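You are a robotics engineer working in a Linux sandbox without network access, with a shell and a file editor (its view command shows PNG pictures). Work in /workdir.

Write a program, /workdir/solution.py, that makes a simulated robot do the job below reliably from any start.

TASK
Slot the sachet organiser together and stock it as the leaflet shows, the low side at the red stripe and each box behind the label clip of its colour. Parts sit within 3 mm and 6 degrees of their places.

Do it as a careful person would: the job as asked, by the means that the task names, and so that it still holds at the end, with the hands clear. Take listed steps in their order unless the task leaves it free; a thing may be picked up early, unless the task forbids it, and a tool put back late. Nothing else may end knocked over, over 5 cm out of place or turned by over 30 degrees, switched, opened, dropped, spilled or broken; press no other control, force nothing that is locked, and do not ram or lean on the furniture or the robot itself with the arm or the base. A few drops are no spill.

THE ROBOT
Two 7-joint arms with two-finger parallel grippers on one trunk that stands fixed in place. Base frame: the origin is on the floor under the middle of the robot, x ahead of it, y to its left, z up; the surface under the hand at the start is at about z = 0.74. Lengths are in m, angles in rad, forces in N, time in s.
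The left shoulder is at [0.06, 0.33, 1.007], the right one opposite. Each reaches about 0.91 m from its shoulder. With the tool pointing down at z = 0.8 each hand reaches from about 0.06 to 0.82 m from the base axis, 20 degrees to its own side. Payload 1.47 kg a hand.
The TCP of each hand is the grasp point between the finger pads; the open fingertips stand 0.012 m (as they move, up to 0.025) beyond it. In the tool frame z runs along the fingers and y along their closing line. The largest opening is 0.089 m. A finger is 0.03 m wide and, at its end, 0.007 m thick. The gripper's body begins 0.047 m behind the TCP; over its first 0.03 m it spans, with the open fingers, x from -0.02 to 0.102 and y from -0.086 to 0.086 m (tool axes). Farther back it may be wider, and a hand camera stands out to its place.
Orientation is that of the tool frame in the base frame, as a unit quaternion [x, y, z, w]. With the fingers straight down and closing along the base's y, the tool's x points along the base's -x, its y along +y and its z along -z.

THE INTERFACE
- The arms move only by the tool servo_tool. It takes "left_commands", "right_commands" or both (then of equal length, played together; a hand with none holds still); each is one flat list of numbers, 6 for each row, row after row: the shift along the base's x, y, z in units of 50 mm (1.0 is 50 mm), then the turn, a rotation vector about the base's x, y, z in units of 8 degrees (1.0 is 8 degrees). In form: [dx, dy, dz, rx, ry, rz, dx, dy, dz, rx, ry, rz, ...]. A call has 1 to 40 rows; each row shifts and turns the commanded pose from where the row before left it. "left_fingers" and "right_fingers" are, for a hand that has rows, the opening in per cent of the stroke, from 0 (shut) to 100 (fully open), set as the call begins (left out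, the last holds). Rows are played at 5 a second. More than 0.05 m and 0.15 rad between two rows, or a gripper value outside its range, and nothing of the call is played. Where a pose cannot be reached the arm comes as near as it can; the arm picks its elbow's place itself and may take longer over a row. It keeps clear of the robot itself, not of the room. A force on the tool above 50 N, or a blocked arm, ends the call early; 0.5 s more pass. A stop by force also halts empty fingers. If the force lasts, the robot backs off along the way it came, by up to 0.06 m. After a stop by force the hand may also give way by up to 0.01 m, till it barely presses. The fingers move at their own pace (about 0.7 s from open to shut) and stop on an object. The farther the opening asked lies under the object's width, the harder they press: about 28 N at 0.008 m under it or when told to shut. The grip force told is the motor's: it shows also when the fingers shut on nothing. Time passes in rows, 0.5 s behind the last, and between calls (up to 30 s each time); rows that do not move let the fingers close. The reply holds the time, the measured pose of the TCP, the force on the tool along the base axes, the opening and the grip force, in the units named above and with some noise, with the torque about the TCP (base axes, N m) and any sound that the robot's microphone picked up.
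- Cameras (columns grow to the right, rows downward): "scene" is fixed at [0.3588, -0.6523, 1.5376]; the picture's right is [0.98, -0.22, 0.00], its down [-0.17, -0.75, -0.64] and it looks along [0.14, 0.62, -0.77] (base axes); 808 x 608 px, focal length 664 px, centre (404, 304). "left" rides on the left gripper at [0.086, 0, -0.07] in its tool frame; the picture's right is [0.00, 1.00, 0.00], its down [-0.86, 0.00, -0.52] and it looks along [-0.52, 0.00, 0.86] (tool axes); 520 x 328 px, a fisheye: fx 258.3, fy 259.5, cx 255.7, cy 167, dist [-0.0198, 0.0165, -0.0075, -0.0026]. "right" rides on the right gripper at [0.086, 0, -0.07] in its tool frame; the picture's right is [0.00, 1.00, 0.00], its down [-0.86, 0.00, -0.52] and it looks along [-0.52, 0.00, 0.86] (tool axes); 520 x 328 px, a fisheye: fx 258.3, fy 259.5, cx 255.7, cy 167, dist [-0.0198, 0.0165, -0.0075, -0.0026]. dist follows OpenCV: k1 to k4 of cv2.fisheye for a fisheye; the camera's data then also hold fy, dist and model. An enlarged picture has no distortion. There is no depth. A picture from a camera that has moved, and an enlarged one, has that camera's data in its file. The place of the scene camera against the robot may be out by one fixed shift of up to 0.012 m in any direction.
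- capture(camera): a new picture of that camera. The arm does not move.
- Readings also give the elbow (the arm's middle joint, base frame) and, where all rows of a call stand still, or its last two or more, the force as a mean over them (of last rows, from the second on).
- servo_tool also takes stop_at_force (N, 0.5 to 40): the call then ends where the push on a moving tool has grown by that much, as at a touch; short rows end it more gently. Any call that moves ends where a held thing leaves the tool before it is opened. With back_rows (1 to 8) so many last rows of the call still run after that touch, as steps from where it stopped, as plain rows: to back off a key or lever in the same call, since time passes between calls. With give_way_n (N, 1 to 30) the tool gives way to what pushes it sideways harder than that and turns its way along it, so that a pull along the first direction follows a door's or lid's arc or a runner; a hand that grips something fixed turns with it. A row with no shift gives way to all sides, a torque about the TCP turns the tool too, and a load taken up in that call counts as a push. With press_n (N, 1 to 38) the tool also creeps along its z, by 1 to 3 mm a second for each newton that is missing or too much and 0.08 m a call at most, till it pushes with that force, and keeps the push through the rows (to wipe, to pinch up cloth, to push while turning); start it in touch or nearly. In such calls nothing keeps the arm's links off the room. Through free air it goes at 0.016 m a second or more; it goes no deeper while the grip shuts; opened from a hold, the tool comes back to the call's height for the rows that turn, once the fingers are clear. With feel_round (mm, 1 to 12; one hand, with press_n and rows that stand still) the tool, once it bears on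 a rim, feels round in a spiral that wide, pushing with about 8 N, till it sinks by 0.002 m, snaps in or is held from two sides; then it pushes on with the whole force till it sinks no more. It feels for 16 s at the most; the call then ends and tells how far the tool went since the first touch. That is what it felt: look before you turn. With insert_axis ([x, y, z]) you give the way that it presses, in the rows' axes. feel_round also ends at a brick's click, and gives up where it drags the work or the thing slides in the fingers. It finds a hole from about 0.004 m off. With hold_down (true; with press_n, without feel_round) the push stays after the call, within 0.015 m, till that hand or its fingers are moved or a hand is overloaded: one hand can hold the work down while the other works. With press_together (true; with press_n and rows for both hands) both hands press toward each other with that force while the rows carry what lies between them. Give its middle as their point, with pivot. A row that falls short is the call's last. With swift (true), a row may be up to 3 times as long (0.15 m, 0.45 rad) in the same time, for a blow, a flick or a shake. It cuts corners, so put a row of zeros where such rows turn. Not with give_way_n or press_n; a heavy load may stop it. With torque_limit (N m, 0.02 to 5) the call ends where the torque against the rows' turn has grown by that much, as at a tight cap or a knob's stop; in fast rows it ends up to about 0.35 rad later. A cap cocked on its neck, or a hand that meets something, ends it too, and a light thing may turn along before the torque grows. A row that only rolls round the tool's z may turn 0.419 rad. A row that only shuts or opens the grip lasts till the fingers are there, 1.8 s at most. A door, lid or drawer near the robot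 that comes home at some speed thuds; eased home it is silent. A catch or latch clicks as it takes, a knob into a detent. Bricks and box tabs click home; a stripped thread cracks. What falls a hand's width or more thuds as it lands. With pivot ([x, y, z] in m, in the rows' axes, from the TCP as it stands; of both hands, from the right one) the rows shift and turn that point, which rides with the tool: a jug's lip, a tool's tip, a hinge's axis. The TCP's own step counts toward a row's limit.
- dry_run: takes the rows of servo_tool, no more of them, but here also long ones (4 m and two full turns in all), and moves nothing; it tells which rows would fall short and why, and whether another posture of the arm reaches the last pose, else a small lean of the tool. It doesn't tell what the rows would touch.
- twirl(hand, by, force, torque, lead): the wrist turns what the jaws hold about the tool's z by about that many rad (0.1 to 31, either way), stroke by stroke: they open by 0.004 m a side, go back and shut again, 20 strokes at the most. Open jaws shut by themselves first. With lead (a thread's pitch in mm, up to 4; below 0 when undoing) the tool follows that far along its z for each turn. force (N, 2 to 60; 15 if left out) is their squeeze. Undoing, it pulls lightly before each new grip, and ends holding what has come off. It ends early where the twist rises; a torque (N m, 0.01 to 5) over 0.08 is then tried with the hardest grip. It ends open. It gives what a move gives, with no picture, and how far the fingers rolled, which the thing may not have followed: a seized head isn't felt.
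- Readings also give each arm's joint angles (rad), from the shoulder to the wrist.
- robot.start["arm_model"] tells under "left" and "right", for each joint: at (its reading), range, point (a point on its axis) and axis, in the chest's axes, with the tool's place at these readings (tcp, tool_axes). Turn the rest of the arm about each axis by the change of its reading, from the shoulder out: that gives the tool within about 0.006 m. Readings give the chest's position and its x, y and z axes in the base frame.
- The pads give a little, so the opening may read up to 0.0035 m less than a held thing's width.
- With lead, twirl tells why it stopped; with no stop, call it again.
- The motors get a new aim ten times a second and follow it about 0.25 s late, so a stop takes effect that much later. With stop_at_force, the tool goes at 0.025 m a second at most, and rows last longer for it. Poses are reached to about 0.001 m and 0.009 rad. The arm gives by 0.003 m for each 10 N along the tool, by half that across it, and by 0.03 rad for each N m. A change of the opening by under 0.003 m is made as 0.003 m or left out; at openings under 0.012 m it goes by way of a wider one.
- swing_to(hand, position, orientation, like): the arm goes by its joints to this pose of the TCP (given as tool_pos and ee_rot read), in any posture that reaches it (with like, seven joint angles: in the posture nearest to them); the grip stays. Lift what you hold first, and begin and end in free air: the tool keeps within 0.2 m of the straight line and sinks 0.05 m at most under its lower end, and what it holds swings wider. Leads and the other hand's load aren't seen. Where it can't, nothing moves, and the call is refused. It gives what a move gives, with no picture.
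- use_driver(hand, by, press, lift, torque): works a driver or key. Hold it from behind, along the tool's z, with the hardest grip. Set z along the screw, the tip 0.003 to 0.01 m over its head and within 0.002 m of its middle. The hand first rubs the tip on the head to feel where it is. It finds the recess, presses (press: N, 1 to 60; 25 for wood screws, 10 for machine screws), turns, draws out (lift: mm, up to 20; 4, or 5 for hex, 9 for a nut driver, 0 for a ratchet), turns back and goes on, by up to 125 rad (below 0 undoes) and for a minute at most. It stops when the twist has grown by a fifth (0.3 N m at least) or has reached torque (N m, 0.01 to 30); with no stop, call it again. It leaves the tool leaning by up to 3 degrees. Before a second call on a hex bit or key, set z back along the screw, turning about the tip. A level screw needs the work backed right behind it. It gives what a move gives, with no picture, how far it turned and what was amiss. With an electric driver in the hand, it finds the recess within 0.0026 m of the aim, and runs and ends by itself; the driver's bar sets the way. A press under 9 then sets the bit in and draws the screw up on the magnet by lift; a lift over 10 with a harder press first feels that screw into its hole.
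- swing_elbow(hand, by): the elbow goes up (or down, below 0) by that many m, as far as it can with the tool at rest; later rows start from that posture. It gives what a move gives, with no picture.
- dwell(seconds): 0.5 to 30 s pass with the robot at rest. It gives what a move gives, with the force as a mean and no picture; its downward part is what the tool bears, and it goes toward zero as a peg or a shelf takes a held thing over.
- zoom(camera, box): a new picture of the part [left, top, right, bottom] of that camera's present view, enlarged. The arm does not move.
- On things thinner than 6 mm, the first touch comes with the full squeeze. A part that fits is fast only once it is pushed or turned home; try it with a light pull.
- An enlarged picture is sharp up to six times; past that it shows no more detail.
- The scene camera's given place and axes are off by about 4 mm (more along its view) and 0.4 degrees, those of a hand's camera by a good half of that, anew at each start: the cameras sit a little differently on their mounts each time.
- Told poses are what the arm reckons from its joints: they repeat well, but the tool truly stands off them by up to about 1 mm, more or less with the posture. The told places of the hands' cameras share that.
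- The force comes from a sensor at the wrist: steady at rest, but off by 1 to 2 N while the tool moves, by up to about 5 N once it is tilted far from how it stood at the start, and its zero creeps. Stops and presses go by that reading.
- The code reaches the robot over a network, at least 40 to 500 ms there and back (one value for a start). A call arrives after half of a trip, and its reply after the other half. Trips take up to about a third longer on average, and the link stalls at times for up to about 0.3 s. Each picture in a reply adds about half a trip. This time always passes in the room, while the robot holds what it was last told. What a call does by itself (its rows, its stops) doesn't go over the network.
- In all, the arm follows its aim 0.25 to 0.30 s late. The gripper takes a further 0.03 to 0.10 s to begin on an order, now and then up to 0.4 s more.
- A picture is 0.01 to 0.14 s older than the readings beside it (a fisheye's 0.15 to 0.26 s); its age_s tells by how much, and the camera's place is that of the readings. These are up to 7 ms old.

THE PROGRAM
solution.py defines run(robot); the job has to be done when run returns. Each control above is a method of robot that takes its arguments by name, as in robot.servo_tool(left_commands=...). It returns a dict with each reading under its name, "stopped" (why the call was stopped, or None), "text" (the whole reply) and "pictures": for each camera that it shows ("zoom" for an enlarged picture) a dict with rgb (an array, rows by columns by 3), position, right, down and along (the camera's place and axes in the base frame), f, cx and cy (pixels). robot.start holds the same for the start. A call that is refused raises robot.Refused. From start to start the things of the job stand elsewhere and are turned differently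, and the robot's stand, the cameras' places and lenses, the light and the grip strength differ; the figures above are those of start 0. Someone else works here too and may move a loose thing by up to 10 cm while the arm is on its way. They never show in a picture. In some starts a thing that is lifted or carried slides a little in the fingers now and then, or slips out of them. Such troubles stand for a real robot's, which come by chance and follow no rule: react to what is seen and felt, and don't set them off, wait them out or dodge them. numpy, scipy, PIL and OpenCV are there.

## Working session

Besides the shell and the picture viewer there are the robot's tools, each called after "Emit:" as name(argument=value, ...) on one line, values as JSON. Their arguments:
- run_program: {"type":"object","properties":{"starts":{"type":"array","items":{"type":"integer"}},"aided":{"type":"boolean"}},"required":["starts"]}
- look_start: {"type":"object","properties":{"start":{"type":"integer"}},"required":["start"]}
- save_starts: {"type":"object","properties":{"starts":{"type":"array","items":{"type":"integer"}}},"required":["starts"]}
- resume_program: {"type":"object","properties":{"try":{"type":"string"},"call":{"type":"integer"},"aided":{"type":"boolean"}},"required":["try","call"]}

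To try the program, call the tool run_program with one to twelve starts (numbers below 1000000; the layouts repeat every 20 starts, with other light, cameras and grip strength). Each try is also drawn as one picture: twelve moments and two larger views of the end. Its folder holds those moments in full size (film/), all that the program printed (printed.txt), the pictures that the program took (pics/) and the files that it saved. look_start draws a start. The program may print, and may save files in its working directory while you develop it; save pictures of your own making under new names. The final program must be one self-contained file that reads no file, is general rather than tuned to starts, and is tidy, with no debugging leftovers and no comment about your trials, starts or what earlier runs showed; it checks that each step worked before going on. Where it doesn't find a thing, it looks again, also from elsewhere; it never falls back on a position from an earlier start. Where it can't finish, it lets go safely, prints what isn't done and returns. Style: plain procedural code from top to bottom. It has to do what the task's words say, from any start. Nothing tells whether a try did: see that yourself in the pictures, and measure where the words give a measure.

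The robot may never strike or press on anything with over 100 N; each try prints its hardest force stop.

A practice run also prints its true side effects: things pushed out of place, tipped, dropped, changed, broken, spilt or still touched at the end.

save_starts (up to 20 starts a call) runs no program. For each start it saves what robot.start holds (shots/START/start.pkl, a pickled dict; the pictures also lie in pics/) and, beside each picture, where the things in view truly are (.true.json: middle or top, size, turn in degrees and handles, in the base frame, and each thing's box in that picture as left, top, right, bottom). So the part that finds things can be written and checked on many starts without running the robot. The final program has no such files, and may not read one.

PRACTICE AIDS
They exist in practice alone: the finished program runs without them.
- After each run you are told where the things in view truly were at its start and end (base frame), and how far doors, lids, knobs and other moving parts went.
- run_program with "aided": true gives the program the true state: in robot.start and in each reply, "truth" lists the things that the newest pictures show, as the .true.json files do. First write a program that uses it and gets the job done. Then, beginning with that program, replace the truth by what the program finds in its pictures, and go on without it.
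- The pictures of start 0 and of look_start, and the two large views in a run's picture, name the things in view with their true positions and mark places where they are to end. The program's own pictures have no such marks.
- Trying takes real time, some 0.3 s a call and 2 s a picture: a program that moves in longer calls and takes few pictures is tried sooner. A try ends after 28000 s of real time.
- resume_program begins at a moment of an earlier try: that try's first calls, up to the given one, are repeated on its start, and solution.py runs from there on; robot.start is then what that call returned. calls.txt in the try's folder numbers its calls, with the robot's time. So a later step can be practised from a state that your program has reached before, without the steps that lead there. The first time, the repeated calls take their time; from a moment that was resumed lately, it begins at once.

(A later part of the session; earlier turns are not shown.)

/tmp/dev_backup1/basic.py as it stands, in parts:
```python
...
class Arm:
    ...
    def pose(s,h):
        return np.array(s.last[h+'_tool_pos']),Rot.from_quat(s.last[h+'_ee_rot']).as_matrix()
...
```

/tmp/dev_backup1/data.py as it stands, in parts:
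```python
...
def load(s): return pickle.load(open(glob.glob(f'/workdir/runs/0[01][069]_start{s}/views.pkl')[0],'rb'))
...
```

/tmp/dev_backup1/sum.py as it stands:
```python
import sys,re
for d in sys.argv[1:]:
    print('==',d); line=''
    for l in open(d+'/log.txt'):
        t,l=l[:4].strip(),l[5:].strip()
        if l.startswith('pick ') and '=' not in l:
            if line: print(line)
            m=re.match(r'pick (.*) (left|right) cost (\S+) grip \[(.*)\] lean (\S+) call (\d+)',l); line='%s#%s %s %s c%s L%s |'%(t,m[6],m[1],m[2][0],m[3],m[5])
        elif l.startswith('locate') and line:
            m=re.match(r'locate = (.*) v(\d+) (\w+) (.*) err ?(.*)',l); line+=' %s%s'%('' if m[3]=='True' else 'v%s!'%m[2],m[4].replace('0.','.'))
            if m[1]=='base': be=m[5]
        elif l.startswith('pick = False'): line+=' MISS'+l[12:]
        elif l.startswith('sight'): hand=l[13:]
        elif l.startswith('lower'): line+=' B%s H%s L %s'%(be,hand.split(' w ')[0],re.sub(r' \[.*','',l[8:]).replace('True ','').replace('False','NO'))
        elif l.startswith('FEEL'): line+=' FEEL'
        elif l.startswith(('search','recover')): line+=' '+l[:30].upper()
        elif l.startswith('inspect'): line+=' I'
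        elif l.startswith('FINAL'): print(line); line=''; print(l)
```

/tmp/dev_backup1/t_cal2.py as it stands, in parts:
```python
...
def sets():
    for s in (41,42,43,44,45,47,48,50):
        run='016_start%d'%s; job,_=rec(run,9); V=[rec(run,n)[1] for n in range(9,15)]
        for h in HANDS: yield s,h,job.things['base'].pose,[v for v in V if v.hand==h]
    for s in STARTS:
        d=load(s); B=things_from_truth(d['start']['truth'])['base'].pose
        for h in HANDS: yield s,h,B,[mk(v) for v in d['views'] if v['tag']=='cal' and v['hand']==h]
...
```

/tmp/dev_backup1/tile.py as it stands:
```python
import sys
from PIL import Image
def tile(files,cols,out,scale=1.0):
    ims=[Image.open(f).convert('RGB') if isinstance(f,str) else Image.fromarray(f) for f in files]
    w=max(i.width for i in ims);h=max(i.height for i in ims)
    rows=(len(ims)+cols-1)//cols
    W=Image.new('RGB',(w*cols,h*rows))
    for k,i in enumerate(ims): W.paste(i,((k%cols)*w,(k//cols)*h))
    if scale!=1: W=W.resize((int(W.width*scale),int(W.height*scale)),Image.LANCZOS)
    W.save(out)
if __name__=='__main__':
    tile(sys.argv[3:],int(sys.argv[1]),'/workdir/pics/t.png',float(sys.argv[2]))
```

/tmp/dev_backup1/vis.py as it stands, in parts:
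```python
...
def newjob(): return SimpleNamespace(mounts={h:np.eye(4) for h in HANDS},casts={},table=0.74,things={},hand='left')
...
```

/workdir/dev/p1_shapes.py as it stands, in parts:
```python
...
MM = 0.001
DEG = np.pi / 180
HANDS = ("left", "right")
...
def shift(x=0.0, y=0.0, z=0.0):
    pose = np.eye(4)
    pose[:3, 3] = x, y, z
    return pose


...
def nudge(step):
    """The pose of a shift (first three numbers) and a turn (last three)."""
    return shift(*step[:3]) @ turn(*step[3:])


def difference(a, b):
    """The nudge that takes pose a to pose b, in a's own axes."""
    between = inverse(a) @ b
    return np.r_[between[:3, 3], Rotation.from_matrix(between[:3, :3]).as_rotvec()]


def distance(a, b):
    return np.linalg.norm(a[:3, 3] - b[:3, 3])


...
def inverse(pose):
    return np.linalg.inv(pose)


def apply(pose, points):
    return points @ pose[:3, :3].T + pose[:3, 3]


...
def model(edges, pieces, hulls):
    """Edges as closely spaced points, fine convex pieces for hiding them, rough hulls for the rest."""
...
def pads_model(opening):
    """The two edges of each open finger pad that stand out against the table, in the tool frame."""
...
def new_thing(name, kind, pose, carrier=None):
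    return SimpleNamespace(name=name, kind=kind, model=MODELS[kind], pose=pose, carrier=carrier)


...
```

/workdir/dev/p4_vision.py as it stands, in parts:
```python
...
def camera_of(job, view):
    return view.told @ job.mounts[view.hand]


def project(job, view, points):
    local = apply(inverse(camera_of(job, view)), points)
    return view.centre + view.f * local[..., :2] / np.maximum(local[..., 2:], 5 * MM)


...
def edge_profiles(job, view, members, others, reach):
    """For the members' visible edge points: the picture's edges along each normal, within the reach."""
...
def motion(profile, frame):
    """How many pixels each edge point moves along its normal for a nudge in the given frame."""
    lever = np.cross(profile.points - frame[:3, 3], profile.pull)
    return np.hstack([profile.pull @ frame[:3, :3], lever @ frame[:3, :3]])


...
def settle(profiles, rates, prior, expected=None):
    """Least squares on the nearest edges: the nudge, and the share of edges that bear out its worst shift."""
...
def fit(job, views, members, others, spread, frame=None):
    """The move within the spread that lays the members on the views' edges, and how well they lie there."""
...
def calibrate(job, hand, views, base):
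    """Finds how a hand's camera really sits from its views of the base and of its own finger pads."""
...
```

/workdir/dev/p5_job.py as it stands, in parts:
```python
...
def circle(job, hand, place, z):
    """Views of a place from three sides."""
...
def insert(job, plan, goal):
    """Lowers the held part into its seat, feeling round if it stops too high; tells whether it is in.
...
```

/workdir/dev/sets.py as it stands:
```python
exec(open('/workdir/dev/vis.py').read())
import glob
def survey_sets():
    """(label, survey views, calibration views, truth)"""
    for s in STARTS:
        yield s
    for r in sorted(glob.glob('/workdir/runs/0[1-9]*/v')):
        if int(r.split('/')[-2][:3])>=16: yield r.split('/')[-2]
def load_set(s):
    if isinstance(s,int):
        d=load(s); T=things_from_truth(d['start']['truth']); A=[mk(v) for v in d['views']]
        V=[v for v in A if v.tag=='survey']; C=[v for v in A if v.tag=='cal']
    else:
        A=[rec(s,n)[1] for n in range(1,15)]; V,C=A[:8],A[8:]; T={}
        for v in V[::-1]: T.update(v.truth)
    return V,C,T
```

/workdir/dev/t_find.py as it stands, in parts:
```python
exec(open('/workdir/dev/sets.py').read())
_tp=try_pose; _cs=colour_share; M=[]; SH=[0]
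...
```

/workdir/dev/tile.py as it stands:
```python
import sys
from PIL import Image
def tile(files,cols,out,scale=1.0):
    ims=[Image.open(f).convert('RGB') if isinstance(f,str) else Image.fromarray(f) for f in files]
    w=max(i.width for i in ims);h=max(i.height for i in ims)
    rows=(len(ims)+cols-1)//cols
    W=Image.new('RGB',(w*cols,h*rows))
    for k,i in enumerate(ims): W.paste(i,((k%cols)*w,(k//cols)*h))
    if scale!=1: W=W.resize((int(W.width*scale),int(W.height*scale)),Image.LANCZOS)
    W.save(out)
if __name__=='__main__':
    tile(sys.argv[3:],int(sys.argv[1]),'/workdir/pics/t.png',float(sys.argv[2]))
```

```bash
cd /workdir; python3 dev/sum.py runs/017_start72 runs/017_start66 runs/017_start70 | cut -c1-330; grep -h measure runs/017_start7[29]/log.txt | cut -c16-100
```

```text
== runs/017_start72
50#31 wall 1 l c15.0 L20 by hand| .52 HAND_OVER = TRUE (1.2 -0.0 -0.0|0.1) W 5.0 .60 .73 B(-0.2 0.7 0.0|-0.5) H(2.3 1.0 -1.4|0.5) tilt 2 L h -0.2 (1.2 -0.0 0.0|-0.5)
135#55 wall 2 r c2.7 L-10 | .67 .63 .69 STOP 67   ROW 8 (RIGHT HAND): IT SANK AND BEARS AGAIN, OR IS HELD FROM FEEL B(0.1 0.5 0.0|-0.5) H(1.2 2.4 -3.7|-0.3) tilt 4 L h -0.3 (-0.0 0.0 0.0|-0.5) tilt 1
173#70 wall 4 r c1.0 L-10 | .68 .70 .70 STOP 82   ROW 8 (RIGHT HAND): IT SANK AND BEARS AGAIN, OR IS HELD FROM FEEL B(-0.6 0.5 0.0|-0.4) H(-1.3 -0.0 0.6|-0.3) L h -0.2 (-0.3 1.3 0.0|-0.4) tilt 1
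209#85 wall 3 r c0.1 L0 | .63 .67 .72 STOP 97   ROW 8 (RIGHT HAND): IT SANK AND BEARS AGAIN, OR IS HELD FROM FEEL B(-0.2 0.7 0.0|-0.3) H(-0.8 0.1 0.9|0.5) L h -0.4 (-0.2 0.5 0.0|-0.3) I .53
259#107 tall rail l c0.0 L0 | .44/.44 .43 .65 .66 B(-0.9 0.9 0.0|-0.6) H(-0.1 0.2 -0.1|0.4) L h -0.2 (-0.8 -0.1 0.0|-0.6) I .58
312#126 medium rail l c1.1 L-10 | .41/.41 .10 .62 .63 B(-0.6 0.8 0.0|-0.7) H(-0.1 0.5 0.6|0.3) L h -0.4 (-0.4 -0.2 0.0|0.3) I .53
366#145 low rail l c12.5 L-20 by hand| .37/.08 .06 HAND_OVER = TRUE (-0.4 -0.0 -0.2|0.3) W 5.0 .46/.46 .64 B(-0.7 1.0 0.0|-0.7) H(0.4 0.0 -0.0|0.2) L h -0.5 (0.6 0.3 0.0|0.3) I .51
445#175 pink clip l c18.1 L-10 by table| .72 SET_DOWN = NONE (1.0 0.0 0.0|0.0)
487#186 pink clip r c9.6 L40 | .83 .57 .63 B(-0.2 1.4 0.0|-0.8) H(-1.9 -0.6 -0.1|0.4) L h -0.0 (-1.3 -0.3 0.0|0.2)
525#200 red clip r c3.7 L-20 | .83 .62 .58 B(-0.2 1.5 0.0|-0.6) H(-0.0 -0.0 -0.6|-0.3) tilt 2 L h 0.2 (-1.1 -0.8 0.0|-0.6) tilt 1
562#213 blue clip r c1.8 L-10 | .81 .59 .59 STOP 225   ROW 8 (RIGHT HAND): IT SANK AND BEARS AGAIN, OR IS HELD FRO FEEL B(-0.2 2.0 0.0|-0.6) H L h -0.0 
609#228 green clip r c1.7 L-10 | .76 .62 .62 B(-0.1 1.1 0.0|-0.5) H(-0.1 -0.5 -1.0|0.3) L h 0.1 (-0.7 -0.3 0.0|0.5)
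646#241 yellow clip l c1.5 L0 | .75 .48/.41 .52 B(0.0 1.5 0.0|-0.9) H L h -0.0 
683#255 brown clip r c1.2 L0 | .65 .62 .64 B(-0.8 0.9 0.0|-0.6) H(0.1 0.0 0.1|0.3) L h -0.2 (1.1 -0.5 0.0|0.4) I .53
728#276 header l c0.8 L-10 | .46/.10 .09 .57 .56 B(-1.3 0.9 0.0|-0.7) H L h 0.1  I .49/.39 .38
780#295 blue box l c1.4 L0 | .60 .52 .48/.48 B(-0.6 1.4 0.0|-0.8) H L h 0.7 
825#308 brown box r c2.6 L0 | .54 .50/.09 .47/.04 B(-1.1 1.5 0.0|-0.6) H(-0.2 1.5 -0.9|0.2) L h 1.0 (0.2 0.5 0.0|0.4)
865#322 yellow box l c2.7 L0 | .62 .45/.45 .44/.44 B(-0.8 1.5 0.0|-0.7) H L h 1.1  I .38/.38 .00
918#342 red box l c8.1 L10 | .64 .44/.44 .39/.39 B(-0.3 0.9 0.0|-0.8) H(0.6 1.2 -0.5|0.2) tilt 1 L h 0.5 (0.3 0.5 -0.0|0.2)
960#355 green box l c8.1 L20 | .68 .36/.36 .02 .31/.31 .02 B(-0.0 0.4 0.0|-0.8) H(1.1 1.1 0.1|0.3) L h 0.3 (0.0 0.3 -0.0|0.2)
997#368 pink box l c7.3 L10 | .69 .35/.35 .30/.29 .00 B(-0.4 1.2 0.0|-0.8) H(-0.8 -0.8 -0.1|0.2) L h 0.1 (-1.1 0.4 -0.0|0.2) I .37/.02 .02
FINAL slot 1(-1.2 -0.7 0.0|0.0) slot 2(-0.7 -0.3 0.0|0.0) slot 3(0.0 -0.9 0.0|0.0) slot 4(0.5 -0.5 0.0|0.0) tall rail(0.5 -0.7 0.0|1.0) medium rail(1.0 0.3 0.0|1.0) tilt 1 low rail(1.0 -1.0 0.0|1.0) green clip(1.4 -1.4 0.0|1.0) red clip(2.0 -0.7 0.0|1.0) pink clip(0.3 0.5 0.0|1.0) brown clip(1.6 -1.2 0.0|1.0) tilt 1 brown box(0.
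== runs/017_start66
 SEARCH WALL RACK .00/.36 .36 SEARCH BROWN CLIP .00/.35 .34
150#78 wall 1 r c5.2 L-20 | .49/.49 .47 .52 .55 STOP 90   ROW 8 (RIGHT HAND): IT SANK AND BEARS AGAIN, OR IS HELD FROM FEEL B(0.3 -0.7 0.0|1.3) H(1.7 -3.2 -3.0|-0.0) tilt 4 L h -0.4 (-1.8 -0.6 0.0|0.3)
193#93 wall 2 r c1.3 L-10 | .52 .59 .66 B(0.2 -0.0 0.0|1.2) H(-0.5 0.4 0.3|0.4) L h -0.1 (-0.7 -0.3 0.0|0.2)
223#106 wall 3 r c0.6 L0 | .49/.49 .26 .54 .48/.48 B(1.0 -1.6 0.0|1.0) H(-0.1 -0.1 0.4|0.0) L h -0.3 (-1.1 -0.9 0.0|-0.0)
259#119 wall 4 r c0.1 L0 | .54 .59 STOP 127   ROW 1 (RIGHT HAND): THE HELD THING LEFT THE TOOL; THE COMMA RECOVER WALL 4 (0.9 35.0 -116.0|-3.8) TILT 56 W 0.0 SKIP WALL 4 (0.9 35.0 -116.0|-3.8) TILT 56 W 0.0
LANDED [{'name': 'sloping wall', 'centre': [0.568, 0.04, 0.782], 'size': [0.005, 0.14, 0.097], 'yaw': 167.0, 'tilt': 56, 'foot_top_z': [0.751, 0.813]}] hand [0.533 0.046 0.867] in base (69.4 1.7 11.0|85.0)

FINAL slot 1(0.2 -0.4 0.0|0.0) slot 2(0.1 -0.1 0.0|-1.0) slot 3(-0.8 5.1 0.0|0.0) tilt 6 slot 4(1.7 37.1 5.0|-5.0) tilt 56 tall rail(-33.0 -318.1 -10.0|75.0) medium rail(4.9 -272.0 -10.0|75.0) low rail(43.8 -225.7 -10.0|75.0) green clip(282.6 67.6 -46.0|-47.0) red clip(73.5 309.7 -46.0|-68.0) pink clip(161.8 -4.2 -46.0|-63.0) br
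== runs/017_start70
 SEARCH GREEN CLIP .00/.47 .47 SEARCH YELLOW CLIP .00/.66 .28 SEARCH PINK CLIP .00/.46 .46 SEARCH RED CLIP .00/.70 .14
199#126 wall 1 l c2.7 L20 | .56 STOP 133   ROW 11 (LEFT HAND): THE HELD THING LEFT THE TOOL; THE COMMA RECOVER WALL 1 (-47.1 -35.3 -113.2|-169.7) TILT 90 W 0.0 SKIP WALL 1 (-47.1 -35.3 -113.2|-169.7) TILT 90 W 0.0
LANDED [{'name': 'sloping wall', 'centre': [0.622, 0.055, 0.756], 'size': [0.005, 0.14, 0.097], 'yaw': 85.0, 'tilt': 90, 'foot_top_z': [0.754, 0.759]}] hand [0.676 0.077 0.867] in base (7.8 -33.1 14.0|-80.0)

FINAL slot 1(-33.1 -114.3 8.0|-170.0) tilt 90 slot 2(-33.1 -43.3 8.0|-170.0) tilt 90 slot 3(-33.1 27.7 8.0|-170.0) tilt 90 slot 4(-33.1 98.7 8.0|-170.0) tilt 90 tall rail(-330.7 -124.9 -10.0|14.0) medium rail(-321.3 -106.8 -10.0|14.0) low rail(-311.9 -88.7 -10.0|14.0) green clip(69.4 -95.6 -46.0|43.0) red clip(189.8 -137.5 -46.0
 67 servo_tool stopped in row 8 (right hand): it sank and bears again, or is held fro
 82 servo_tool stopped in row 8 (right hand): it sank and bears again, or is held fro
 97 servo_tool stopped in row 8 (right hand): it sank and bears again, or is held fro
 wall 3 v30 0.66 (-0.2 0.8 -1.1|-0.2) true (-1.2 -0.7 0.0|0.0)
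 wall 4 v30 0.60 (-0.4 0.2 -0.9|-0.1) true (-0.7 -0.3 0.0|0.0)
 wall 2 v30 0.61 (-0.2 -0.0 -0.7|-0.3) true (0.0 -0.9 0.0|0.0)
 wall 1 v30 0.73 (0.1 -0.4 -0.6|-0.0) true (0.5 -0.5 0.0|0.0)
 tall rail v36 0.81 (-0.4 -0.1 -0.0|-0.0) true (-0.5 -1.0 -0.0|1.0)
 medium rail v42 0.77 (0.1 -0.1 -0.0|0.0) true (1.2 -0.7 -0.0|1.0)
 low rail v49 0.71 (0.5 0.2 -0.1|-0.0) true (1.7 0.3 -0.0|1.0)
 225 servo_tool stopped in row 8 (right hand): it sank and bears again, or is held fr
 green clip v71 0.74 (-0.7 -0.0 -0.2|0.7) true (-1.4 1.4 -0.0|1.0)
 red clip v71 0.80 (-0.5 0.0 0.0|0.4) true (-2.0 0.7 -0.0|1.0)
 pink clip v71 0.78 (-0.5 0.1 0.3|-0.6) true (0.3 0.5 -0.0|1.0)
 brown clip v71 0.82 (1.0 -0.4 0.6|0.2) true (1.6 -1.2 -0.0|1.0) tilt 1
 blue clip v71 0.84 (-0.8 0.1 0.3|0.0) true 
 yellow clip v71 0.92 (0.8 -0.4 -0.2|0.4) true 
 header v77 0.53 (0.7 -0.3 2.2|-0.0) true 
 brown box v89 0.38 (0.5 0.0 -2.5|0.1) true (0.9 -1.8 -0.0|1.0)
 blue box v89 0.48 (0.1 1.2 2.2|-1.6) true 
 yellow box v89 0.34 (-1.3 1.2 0.8|0.3) true 
 green box v101 0.64 (-0.8 -1.7 -1.1|0.8) true (0.4 -1.1 -0.0|1.0)
 red box v101 0.60 (-0.2 0.0 -1.6|0.7) true (1.0 -0.3 -0.0|1.0)
 pink box v101 0.46 (1.7 4.9 -7.6|-0.0) true (-1.8 0.6 -0.0|1.0)
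 wall 1 v29 0.73 (0.1 0.1 -0.6|-0.2) true (0.1 0.1 0.0|0.0)
 wall 4 v29 0.55 (-0.2 0.0 -0.1|0.1) true (-0.3 -0.3 0.0|0.0)
 wall 3 v29 0.63 (-0.1 0.2 -0.1|0.1) true (0.3 0.3 0.0|0.0)
 wall 2 v29 0.79 (0.0 -0.2 -0.6|0.1) true (-0.1 -0.1 0.0|0.0)
 tall rail v35 0.87 (0.3 0.2 -0.3|0.0) true (1.0 0.2 0.0|0.0)
 medium rail v41 0.78 (-0.7 0.2 0.4|0.0) true (0.1 1.0 -0.0|0.0)
 low rail v47 0.67 (-0.9 0.1 0.2|0.1) true (0.1 0.7 0.0|0.0)
 green clip v69 0.85 (1.2 -0.3 0.2|0.1) true (1.2 -1.2 0.0|0.0)
 red clip v69 0.86 (1.1 0.3 0.3|-0.3) true (1.0 0.2 -0.0|0.0)
 pink clip v69 0.75 (-0.8 0.1 0.2|-0.4) true (-0.5 0.3 0.0|0.0)
 brown clip v69 0.83 (0.8 -0.0 0.6|0.1) true (0.3 -0.5 0.0|0.0)
 blue clip v69 0.86 (-0.9 0.5 0.5|0.0) true 
 yellow clip v69 0.90 (0.1 0.8 0.5|0.1) true 
 header v75 0.59 (-0.0 -0.2 2.1|-0.2) true 
 brown box v87 0.44 (-2.0 -1.3 -2.9|-0.8) true (-1.5 -0.8 0.0|-1.0)
 blue box v87 0.48 (-0.4 1.2 0.8|-0.8) true 
 yellow box v87 0.42 (-1.3 0.1 1.9|-0.0) true 
 green box v101 0.53 (-0.3 0.2 -0.4|0.4) true (-0.3 0.8 -0.0|0.0)
 red box v101 0.57 (-1.6 0.1 -0.7|-0.1) true (-1.9 0.5 -0.0|0.0)
 pink box v101 0.55 (2.2 -5.5 0.2|0.3) true (1.5 -1.1 0.0|0.0)
```

```bash
cd /workdir; cat > /tmp/v.py <<'EOF'
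import sys,pickle,glob; sys.path.insert(0,'/workdir/dev')
from tile import tile; import numpy as np
ims=[]
for a in sys.argv[3:]:
    run,ns=a.split(':'); fs=sorted(glob.glob(f'/workdir/runs/{run}/v/*.pkl'))
    for n in ns.split(','):
        n=int(n); ims.append(pickle.load(open(fs[n-1 if n>0 else n],'rb'))['rgb'])
tile(ims,int(sys.argv[1]),'/workdir/pics/t.png',float(sys.argv[2]))
EOF
python3 /tmp/v.py 3 1 017_start66:-3,-2,-1 017_start70:-3,-2,-1; grep -n -B12 -A3 "left the tool" runs/017_start66/log.txt | cut -c1-200; sed -n '120,130p' runs/017_start66/calls.txt | cut -c1-200
```

```text
54- 245  sight = hand (-1.1 -0.5 -0.2|0.2) w 4.8
55- 249  locate = base v45 True 0.48/0.48 err (1.0 -1.6 0.0|1.0)
56- 249  sight = hand (-0.1 -0.1 0.4|0.0) w 4.8
57- 256  lower = h -0.3
58- 256  insert = True h -0.3 (-1.1 -0.9 0.0|-0.0) [-2.5  0.7  5.3]
59- 259 put = True (-1.1 -0.9 0.0|1.0)
60- 259 pick wall 4 right cost 0.1 grip [ 0.  0. 67.] lean 0 call 119 directly
61- 263  locate = wall rack v46 True 0.54 err (0.4 -121.2 0.0|1.2)
62- 270 pick = True (0.5 0.4 0.0|0.4) w 4.8
63- 270 put 
64- 276  locate = base v47 True 0.59 err (1.0 -2.2 0.0|1.2)
65- 276  sight = hand (16.0 -4.3 -120.3|4.9) tilt 14 w 3.8
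66: 276  STOP call 127 servo_tool stopped in row 1 (right hand): the held thing left the tool; the commanded pose is now the measured one
67- 278 put = False (1.8 35.0 -116.4|-4.1) tilt 56
68- 278 recover wall 4 (0.9 35.0 -116.0|-3.8) tilt 56 w 0.0
69- 278  SKIP wall 4 (0.9 35.0 -116.0|-3.8) tilt 56 w 0.0
120 262.9 s swing_to
121 262.9 s zoom
122 264.6 s servo_tool
123 269.1 s servo_tool
124 270.3 s servo_tool
125 275.6 s servo_tool
126 275.6 s zoom
127 276.4 s servo_tool
128 277.7 s servo_tool
129 278.9 s servo_tool
130 280.5 s dwell
```

View /workdir/pics/t.png

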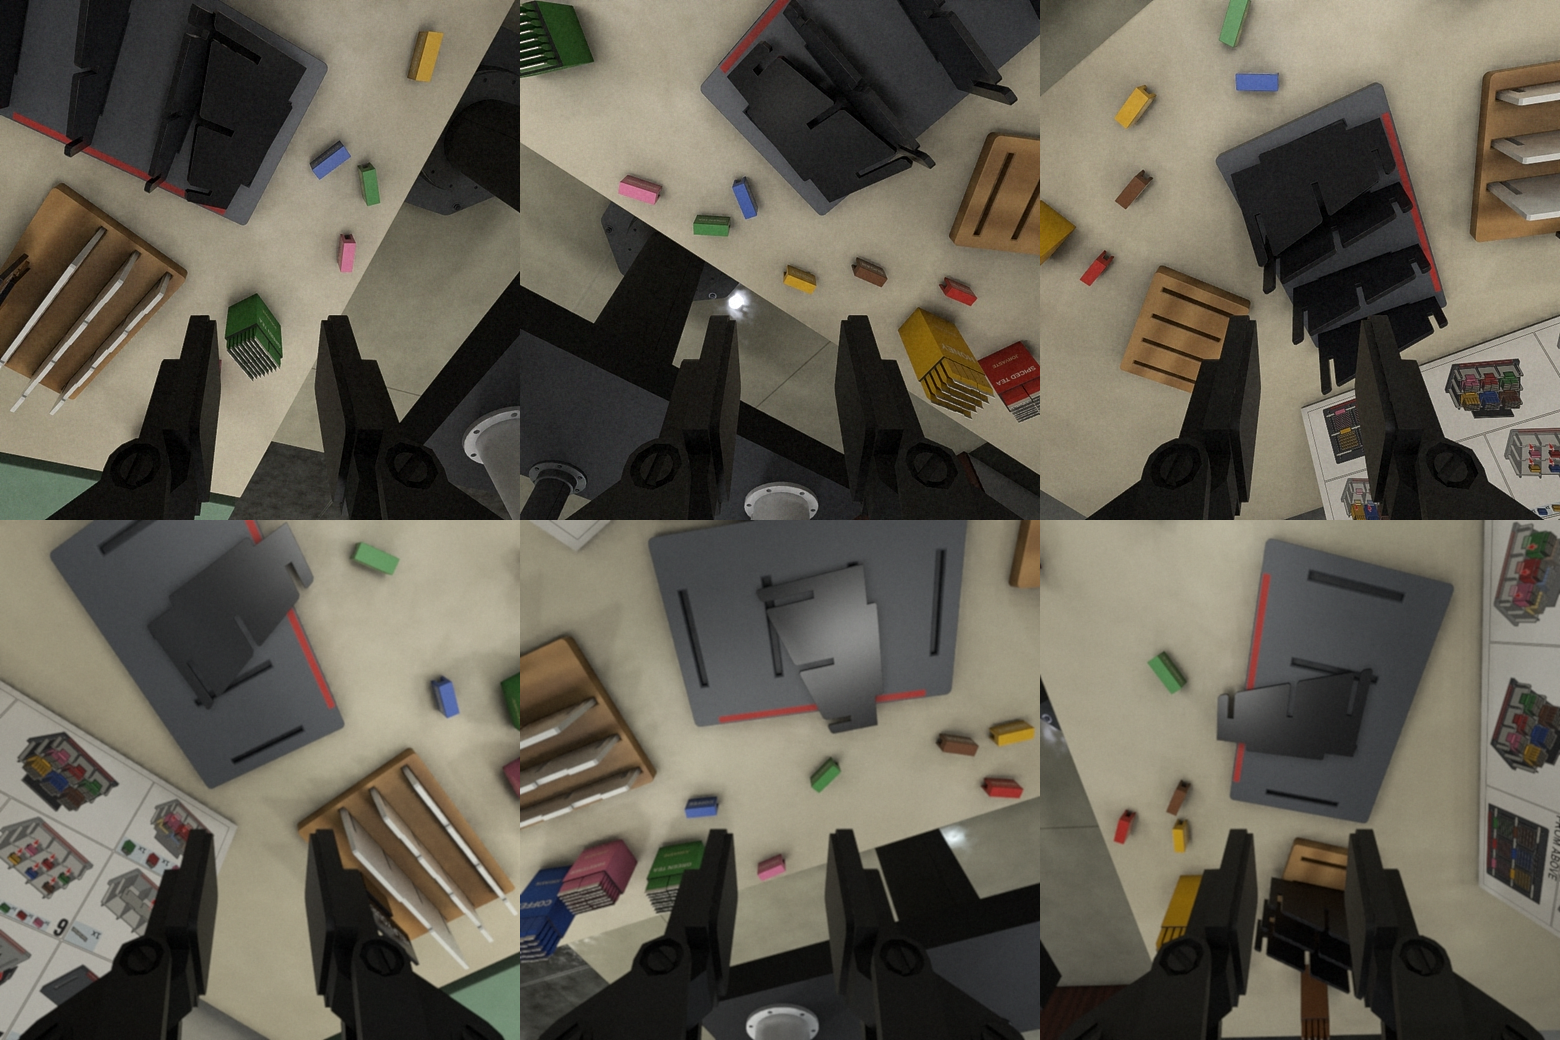

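```bash
cd /workdir; head -24 runs/017_start70/log.txt | cut -c1-150; head -12 runs/017_start66/log.txt | cut -c1-150;  grep -h "calibrate" runs/017_start7[29]/log.txt; python3 /tmp/v.py 4 0.7 017_start70:3,4,6,7,9,10,12,13
```

```text
   0 get_bearings 
  22  locate = base v8 True 0.00/0.40 err (-1.7 7.6 0.0|0.1)
  33  locate = base v10 True 0.42/0.42 err (-3.0 4.9 0.0|0.1)
  33  calibrate = right 0.59 [ 4.76 -2.43  2.53  0.39 -0.9   0.72] (-1.1 0.1 0.0|1.0)
  49  locate = base v13 True 0.33/0.33 err (-2.1 -1.0 0.0|-0.4)
  49  calibrate = left 0.55 [-0.54  1.42 -4.78  0.06 -0.07 -0.42] (1.0 -0.0 0.0|-0.9)
  49  locate = rail rack v8 True 0.00/0.34 0.22 err (-1.3 -1.8 0.0|-0.4)
  49  locate = wall rack v8 True 0.00/0.32 0.27 err (2.1 -0.3 0.0|1.4)
  49  locate = blue box v8 True 0.00/0.51 0.17 err 
  49  locate = green box v8 True 0.00/0.44 0.14 err (2.1 1.5 0.0|2.1)
  49  locate = yellow box v8 True 0.00/0.34 0.16 err 
  49  locate = pink box v8 True 0.00/0.38 0.14 err (4.1 0.4 0.0|0.2)
  49  locate = red box v8 True 0.00/0.41 0.24 err (-2.1 -7.0 0.0|1.0)
  49  locate = brown box v8 True 0.00/0.34 0.22 err (-1.6 -8.1 0.0|-0.2)
  49  locate = blue clip v8 True 0.00/0.39 err 
  49  locate = green clip v8 False 0.00/0.22 err (-8491.0 95.0 0.0|-62.0)
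  49  locate = yellow clip v8 False 0.00/0.30 0.04 err 
  49  locate = pink clip v8 False 0.00/0.28 err (-8589.0 200.0 0.0|-84.0)
  49  locate = red clip v8 False 0.00/0.24 err (-8581.0 -79.0 0.0|63.0)
  49  locate = brown clip v8 True 0.00/0.36 err (1.8 3.7 0.0|-1.2)
  49  search green clip
 110   locate = green clip v25 True 0.00/0.47 0.47 err (0.3 0.1 0.0|-0.5)
 110  search yellow clip
 138   locate = yellow clip v36 True 0.00/0.66 0.28 err 
   0 get_bearings 
  21  locate = base v8 True 0.00/0.56 err (-0.5 0.7 0.0|-0.2)
  32  locate = base v10 True 0.39/0.39 err (2.0 -2.4 0.0|0.1)
  32  calibrate = right 0.54 [ 0.11 -0.93  5.06 -0.28 -1.09  0.72] (0.6 -3.0 0.0|1.2)
  46  locate = base v13 True 0.46/0.46 err (0.2 0.5 0.0|-0.1)
  46  calibrate = left 0.63 [ 2.26 -0.73 -4.68 -0.2  -0.18  0.59] (-0.3 -1.0 0.0|0.5)
  46  locate = rail rack v8 True 0.00/0.32 0.22 err (-0.6 -0.1 0.0|0.6)
  46  locate = wall rack v8 False 0.00/0.27 0.25 err (-8316.0 -306.0 0.0|32.0)
  46  locate = blue box v8 True 0.00/0.44 0.25 err 
  46  locate = green box v8 True 0.00/0.39 0.24 err (-3.7 0.4 0.0|0.5)
  46  locate = yellow box v8 True 0.00/0.36 0.21 err 
  46  locate = pink box v8 True 0.00/0.47 0.22 err (-2.8 0.6 0.0|0.7)
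  36  calibrate = right 0.63 [ 0.63 -1.   -0.81  0.12  0.01  0.04] (-0.8 0.7 0.0|-0.5)
  50  calibrate = left 0.56 [ 0.82 -0.04 -3.31 -0.12  0.32 -0.05] (-0.6 0.6 0.0|-0.7)
  32  calibrate = right 0.63 [ 2.23 -1.17 -4.11 -0.04 -0.46  0.52] (-0.0 0.8 0.0|0.5)
  49  calibrate = left 0.56 [ 0.24 -0.07 -2.13 -0.48  0.06 -0.03] (0.5 0.2 0.0|-0.0)
```

View /workdir/pics/t.png

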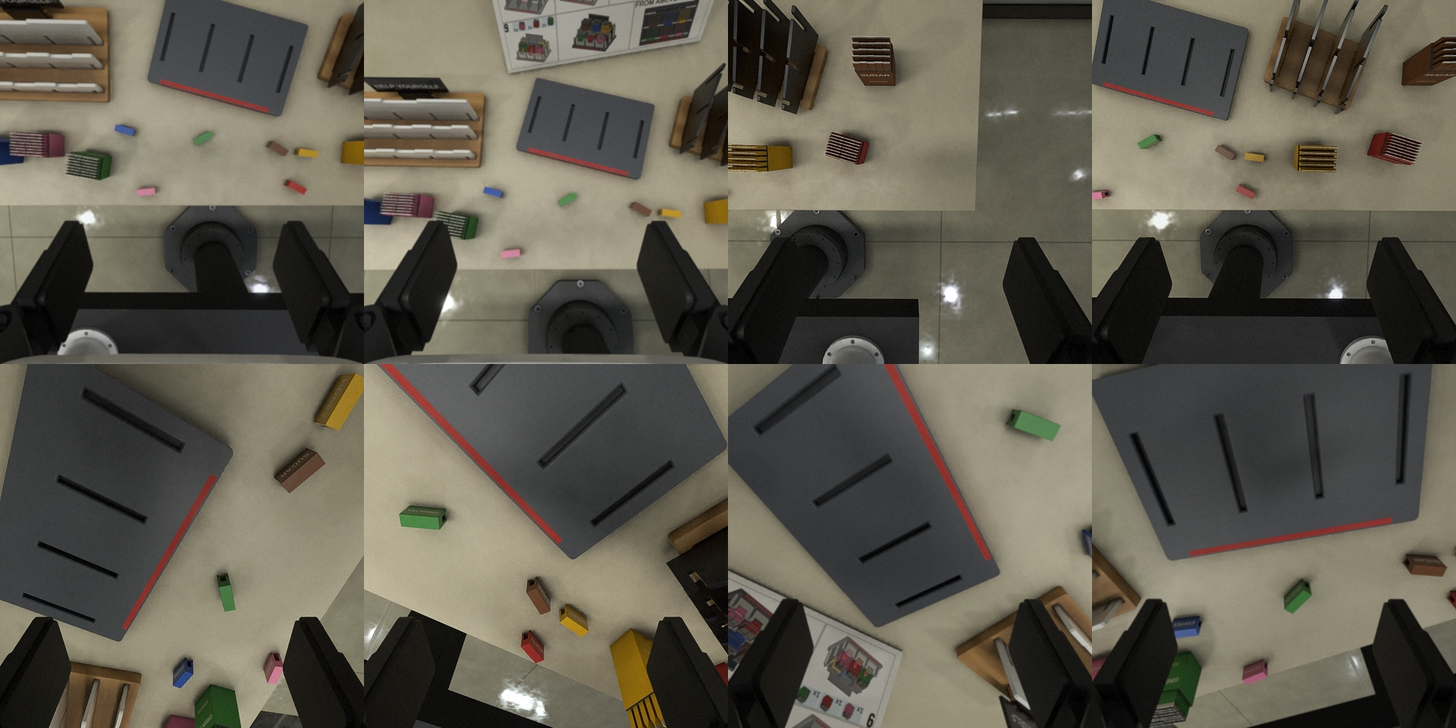

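```bash
cd /workdir; cat > dev/t_true.py <<'EOF'
exec(open('/workdir/dev/sets.py').read())
import os
OUT=pickle.load(open('/tmp/TM.pkl','rb')) if os.path.exists('/tmp/TM.pkl') else {}
for s in survey_sets():
    if s in OUT: continue
    V,C,T=load_set(s); job=newjob(); T={n:new_thing(n,t.kind,t.pose) for n,t in T.items()}
    use=[t for n,t in T.items()]
    # per-thing offsets (truth rounding) + both mounts + per-view errors
    A=V+C; n=len(use); init={}
    prior=np.r_[np.tile([3*MM]*3+[0.5*DEG]*3,2),np.tile([.3*MM,.3*MM,.3*DEG],n),np.tile([.5*MM]*3+[.07*DEG]*3,len(A))]
    for h in HANDS:
        S=[]
        for v in A:
            if v.hand!=h: continue
            ch,su=fit(job,[v],use,[],np.array([14*MM,14*MM,0,0,0,2*DEG]),frame=shift(*(v.told[:3,3]+v.told[:3,2]*(0.75-v.told[2,3])/v.told[2,2])))
            init[id(v)]=ch
    for it in range(4):
        P,R,E=[],[],[]
        for k,v in enumerate(A):
            for i,t in enumerate(use):
                p=edge_profiles(job,v,[t],[o for o in use if o is not t and distance(o.pose,t.pose)<0.2],18*MM if it==0 else 2.5*MM)
                if not p: continue
                r=np.zeros((len(p.points),len(prior))); hi=HANDS.index(v.hand)*6; own=motion(p,t.pose); cam=-motion(p,camera_of(job,v))
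                r[:,hi:hi+6]=cam; r[:,12+3*i:15+3*i]=own[:,[0,1,5]]; r[:,12+3*n+6*k:18+3*n+6*k]=cam
                P.append(p);R.append(r);E.append(own@difference(t.pose,init[id(v)]@t.pose)*(it==0))
        st,su=settle(P,R,prior,E)
        for j,h in enumerate(HANDS): job.mounts[h]=job.mounts[h]@nudge(st[6*j:6*j+6])
    OUT[s]=(dict(job.mounts),T['base'].pose@nudge([*st[12+3*use.index(T['base']):][:2],0,0,0,st[14+3*use.index(T['base'])]]) if False else T['base'].pose)
    print(str(s)[-2:],'%.2f'%su,*[np.array2string(difference(np.eye(4),job.mounts[h])/([MM]*3+[DEG]*3),precision=2,suppress_small=True,formatter={'float':lambda x:'%5.2f'%x}) for h in HANDS],'view %.2f %.2f'%(st[12+3*n:].reshape(-1,6)[:,:3].std()/MM,st[12+3*n:].reshape(-1,6)[:,3:].std()/DEG),flush=True)
    pickle.dump(OUT,open('/tmp/TM.pkl','wb'))
EOF
time python3 dev/t_true.py
```

```text
21 0.64 [ 1.68  1.04 -0.06 -0.05 -0.03  0.00] [ 1.85  2.07  3.63 -0.03 -0.04  0.02] view 0.38 0.04
22 0.68 [ 0.34 -1.96 -0.35  0.11 -0.17 -0.06] [ 2.23  1.85  0.53 -0.01  0.23  0.20] view 0.25 0.03
24 0.60 [ 1.20  1.36  0.61  0.03  0.01 -0.13] [ 1.52 -3.15  0.73 -0.16  0.17 -0.00] view 0.39 0.06
26 0.69 [ 2.28  0.22  1.62  0.21 -0.20 -0.08] [-1.01  1.52 -5.02 -0.17 -0.05  0.04] view 0.50 0.06
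28 0.69 [ 3.34 -1.68 -2.82 -0.06 -0.35 -0.07] [ 0.02  0.69 -1.61 -0.04 -0.04  0.09] view 0.31 0.05
33 0.63 [-1.03 -0.84 -0.07 -0.19 -0.05  0.01] [-2.67  0.01  2.38 -0.07  0.02 -0.06] view 0.25 0.03
36 0.66 [ 0.72  0.25  1.15 -0.22 -0.18 -0.10] [ 1.60  0.58 -1.63  0.25  0.07  0.01] view 0.28 0.07
39 0.65 [-1.45  0.72 -4.31  0.12 -0.18 -0.12] [ 0.25  2.27  0.14  0.05  0.09  0.02] view 0.32 0.04
40 0.65 [-1.06  0.56  0.13 -0.16 -0.11 -0.15] [ 2.97 -1.32  2.22  0.19 -0.21 -0.00] view 0.44 0.05
52 0.62 [ 0.43 -0.78 -1.81 -0.24  0.03  0.11] [ 1.29  0.86  2.30  0.09  0.12  0.01] view 0.34 0.05
32 0.61 [ 1.10 -0.11 -1.20 -0.16 -0.19  0.01] [ 1.09 -3.17  3.15 -0.03  0.11  0.20] view 0.31 0.04
41 0.63 [-0.05  0.01  0.25 -0.09  0.11  0.23] [-1.14 -0.73  1.37  0.12 -0.09  0.06] view 0.29 0.02
42 0.70 [-0.09  0.49 -6.66  0.07  0.21 -0.28] [ 0.24 -0.12 -2.79 -0.17 -0.07 -0.05] view 0.25 0.04
43 0.69 [ 0.16 -1.40 -2.86  0.15  0.03 -0.07] [ 2.87  0.33  3.77 -0.02 -0.06 -0.15] view 0.30 0.04
44 0.69 [ 2.17  0.62 -2.44  0.09 -0.09 -0.11] [-0.62 -0.83  1.01  0.29  0.41 -0.16] view 0.34 0.04
45 0.65 [ 2.85  1.40  4.34  0.12 -0.22  0.16] [-4.52  0.42 -3.50 -0.06 -0.16  0.22] view 0.28 0.04
47 0.69 [ 2.04 -0.96 -2.03 -0.10  0.07 -0.08] [-1.08 -2.84  1.63  0.21  0.06  0.08] view 0.36 0.06
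48 0.67 [ 1.16 -0.87  4.81 -0.24  0.11 -0.10] [-2.73  0.02 -2.11  0.00  0.34 -0.08] view 0.37 0.06
50 0.70 [ 2.08 -0.75  0.87  0.16 -0.22 -0.17] [-2.48  0.52  4.19 -0.12 -0.07  0.11] view 0.47 0.06
66 0.67 [ 1.19 -0.93 -4.87 -0.08  0.10  0.24] [-2.72  0.11  5.01 -0.10 -0.07  0.08] view 0.45 0.07
70 0.65 [ 1.31  0.04 -5.01 -0.23 -0.63  0.21] [ 2.41 -2.74  2.60  0.57 -0.15 -0.09] view 0.42 0.06
72 0.63 [ 0.71 -0.92 -3.52 -0.33  0.26  0.09] [ 0.79 -1.12 -0.82 -0.01 -0.00  0.14] view 0.29 0.04
79 0.63 [-0.32  1.18 -2.12 -0.27  0.19 -0.01] [ 1.07 -2.24 -4.22 -0.26 -0.01  0.17] view 0.30 0.04
real	1m57.617s
user	3m22.219s
sys	0m0.730s
```

```bash
cd /workdir; cat > dev/t_cal3.py <<'EOF'
exec(open('/workdir/dev/sets.py').read())
import os
TM=pickle.load(open('/tmp/TM.pkl','rb'))
if len(sys.argv)>1: exec(open(sys.argv[1]).read())
ALL=[]
for s in TM:
    V,C,T=load_set(s); job=newjob(); out=''
    for h in HANDS:
        base=new_thing('base','base',T['base'].pose@shift(0.002,-0.002)); c=[v for v in C if v.hand==h]
        su=calibrate(job,h,c,base)
        v=c[0]; cam=inverse(v.gripper.pose)@v.told
        E=cam@job.mounts[h]@inverse(TM[s][0][h])@inverse(cam)
        d=difference(np.eye(4),E); e=[apply(E,np.array([0,0,z]))-(0,0,z) for z in (0.03,0.12,0.35)]
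        ALL.append(np.r_[e[0]/MM,e[1]/MM,e[2]/MM,d[3:]/DEG])
        out+=' | %.2f'%su+' '.join('%5.1f'%x for x in ALL[-1][3:6])+' r'+' '.join('%5.2f'%x for x in ALL[-1][9:])
    if np.abs(np.array(ALL[-2:])[:,3:5]).max()>1.0 or np.abs(np.array(ALL[-2:])[:,9:]).max()>0.45: print(str(s)[-2:],out,flush=True)
ALL=np.array(ALL); np.set_printoptions(precision=2,suppress=True,linewidth=150)
print('mean',ALL.mean(0)); print('std ',ALL.std(0)); print('max ',np.abs(ALL).max(0))
EOF
python3 dev/t_cal3.py
cat > /tmp/pd.py <<'EOF'
exec(open('/workdir/dev/sets.py').read())
TM=pickle.load(open('/tmp/TM.pkl','rb')); ims=[]
for s,h in (('017_start66','right'),('017_start70','right'),('017_start70','left')):
    V,C,T=load_set(s); job=newjob(); job.mounts=TM[s][0]
    for v in [v for v in C if v.hand==h][:2]:
        pads=SimpleNamespace(kind='pads',pose=v.gripper.pose,model=pads_model(v.opening))
        im=cv2.resize(np.clip(v.rgb*2.5,0,255).astype(np.uint8),None,fx=2,fy=2)
        for u in (project(job,v,apply(pads.pose,pads.model.points))+.5)*2: cv2.circle(im,(int(u[0]),int(u[1])),1,(255,0,0),-1)
        ims.append(np.hstack([im[600:1040,:380],im[600:1040,660:]]))
tile(ims,2,'/workdir/pics/t.png',0.9)
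EOF
python3 /tmp/pd.py
```

```text
26  | 0.65 -0.4   0.7  -0.0 r-0.16 -0.17 -0.13 | 0.56  0.1   0.2   0.1 r-0.07 -0.03  0.92
40  | 0.58 -0.5   0.0  -0.2 r-0.17 -0.14  0.25 | 0.61 -0.3   0.7  -0.1 r-0.03  0.07  0.65
52  | 0.58 -0.8  -0.5   0.2 r-0.14  0.17 -0.69 | 0.57 -0.1   0.2   0.5 r-0.10  0.07 -0.37
32  | 0.57 -0.3   0.0  -0.1 r 0.04  0.23 -0.89 | 0.61  0.3  -0.4   0.3 r-0.04  0.03 -0.63
41  | 0.62  0.1   0.2   0.3 r-0.06  0.08  0.07 | 0.63  0.1  -0.2   0.2 r-0.10 -0.16 -0.59
44  | 0.64 -0.6  -0.0  -0.3 r-0.04  0.17  0.48 | 0.59  0.1  -0.4  -0.2 r-0.02 -0.20 -0.12
50  | 0.62 -0.8  -0.4  -0.6 r-0.26  0.19  0.50 | 0.54 -0.7   0.1  -0.4 r 0.06 -0.11 -0.06
66  | 0.63 -0.7   0.2  -0.1 r 0.06 -0.12  0.44 | 0.54  0.3  -0.5   0.3 r 0.55 -0.19  1.15
70  | 0.55 -0.4  -0.1  -0.1 r-0.16  0.28 -0.82 | 0.59 -0.7  -0.0  -0.5 r 0.23 -0.18  1.07
79  | 0.56  0.4   0.1   0.3 r 0.13 -0.21  0.08 | 0.63 -0.2  -0.3  -0.1 r 0.19  0.22  0.54
mean [-0.23  0.02  0.02 -0.17 -0.    0.02 -0.01 -0.05  0.02  0.01  0.04  0.05]
std  [0.42 0.32 0.24 0.34 0.28 0.24 0.67 0.64 0.24 0.13 0.15 0.43]
max  [1.13 0.85 0.56 0.85 0.73 0.56 1.46 2.72 0.56 0.55 0.28 1.15]
```

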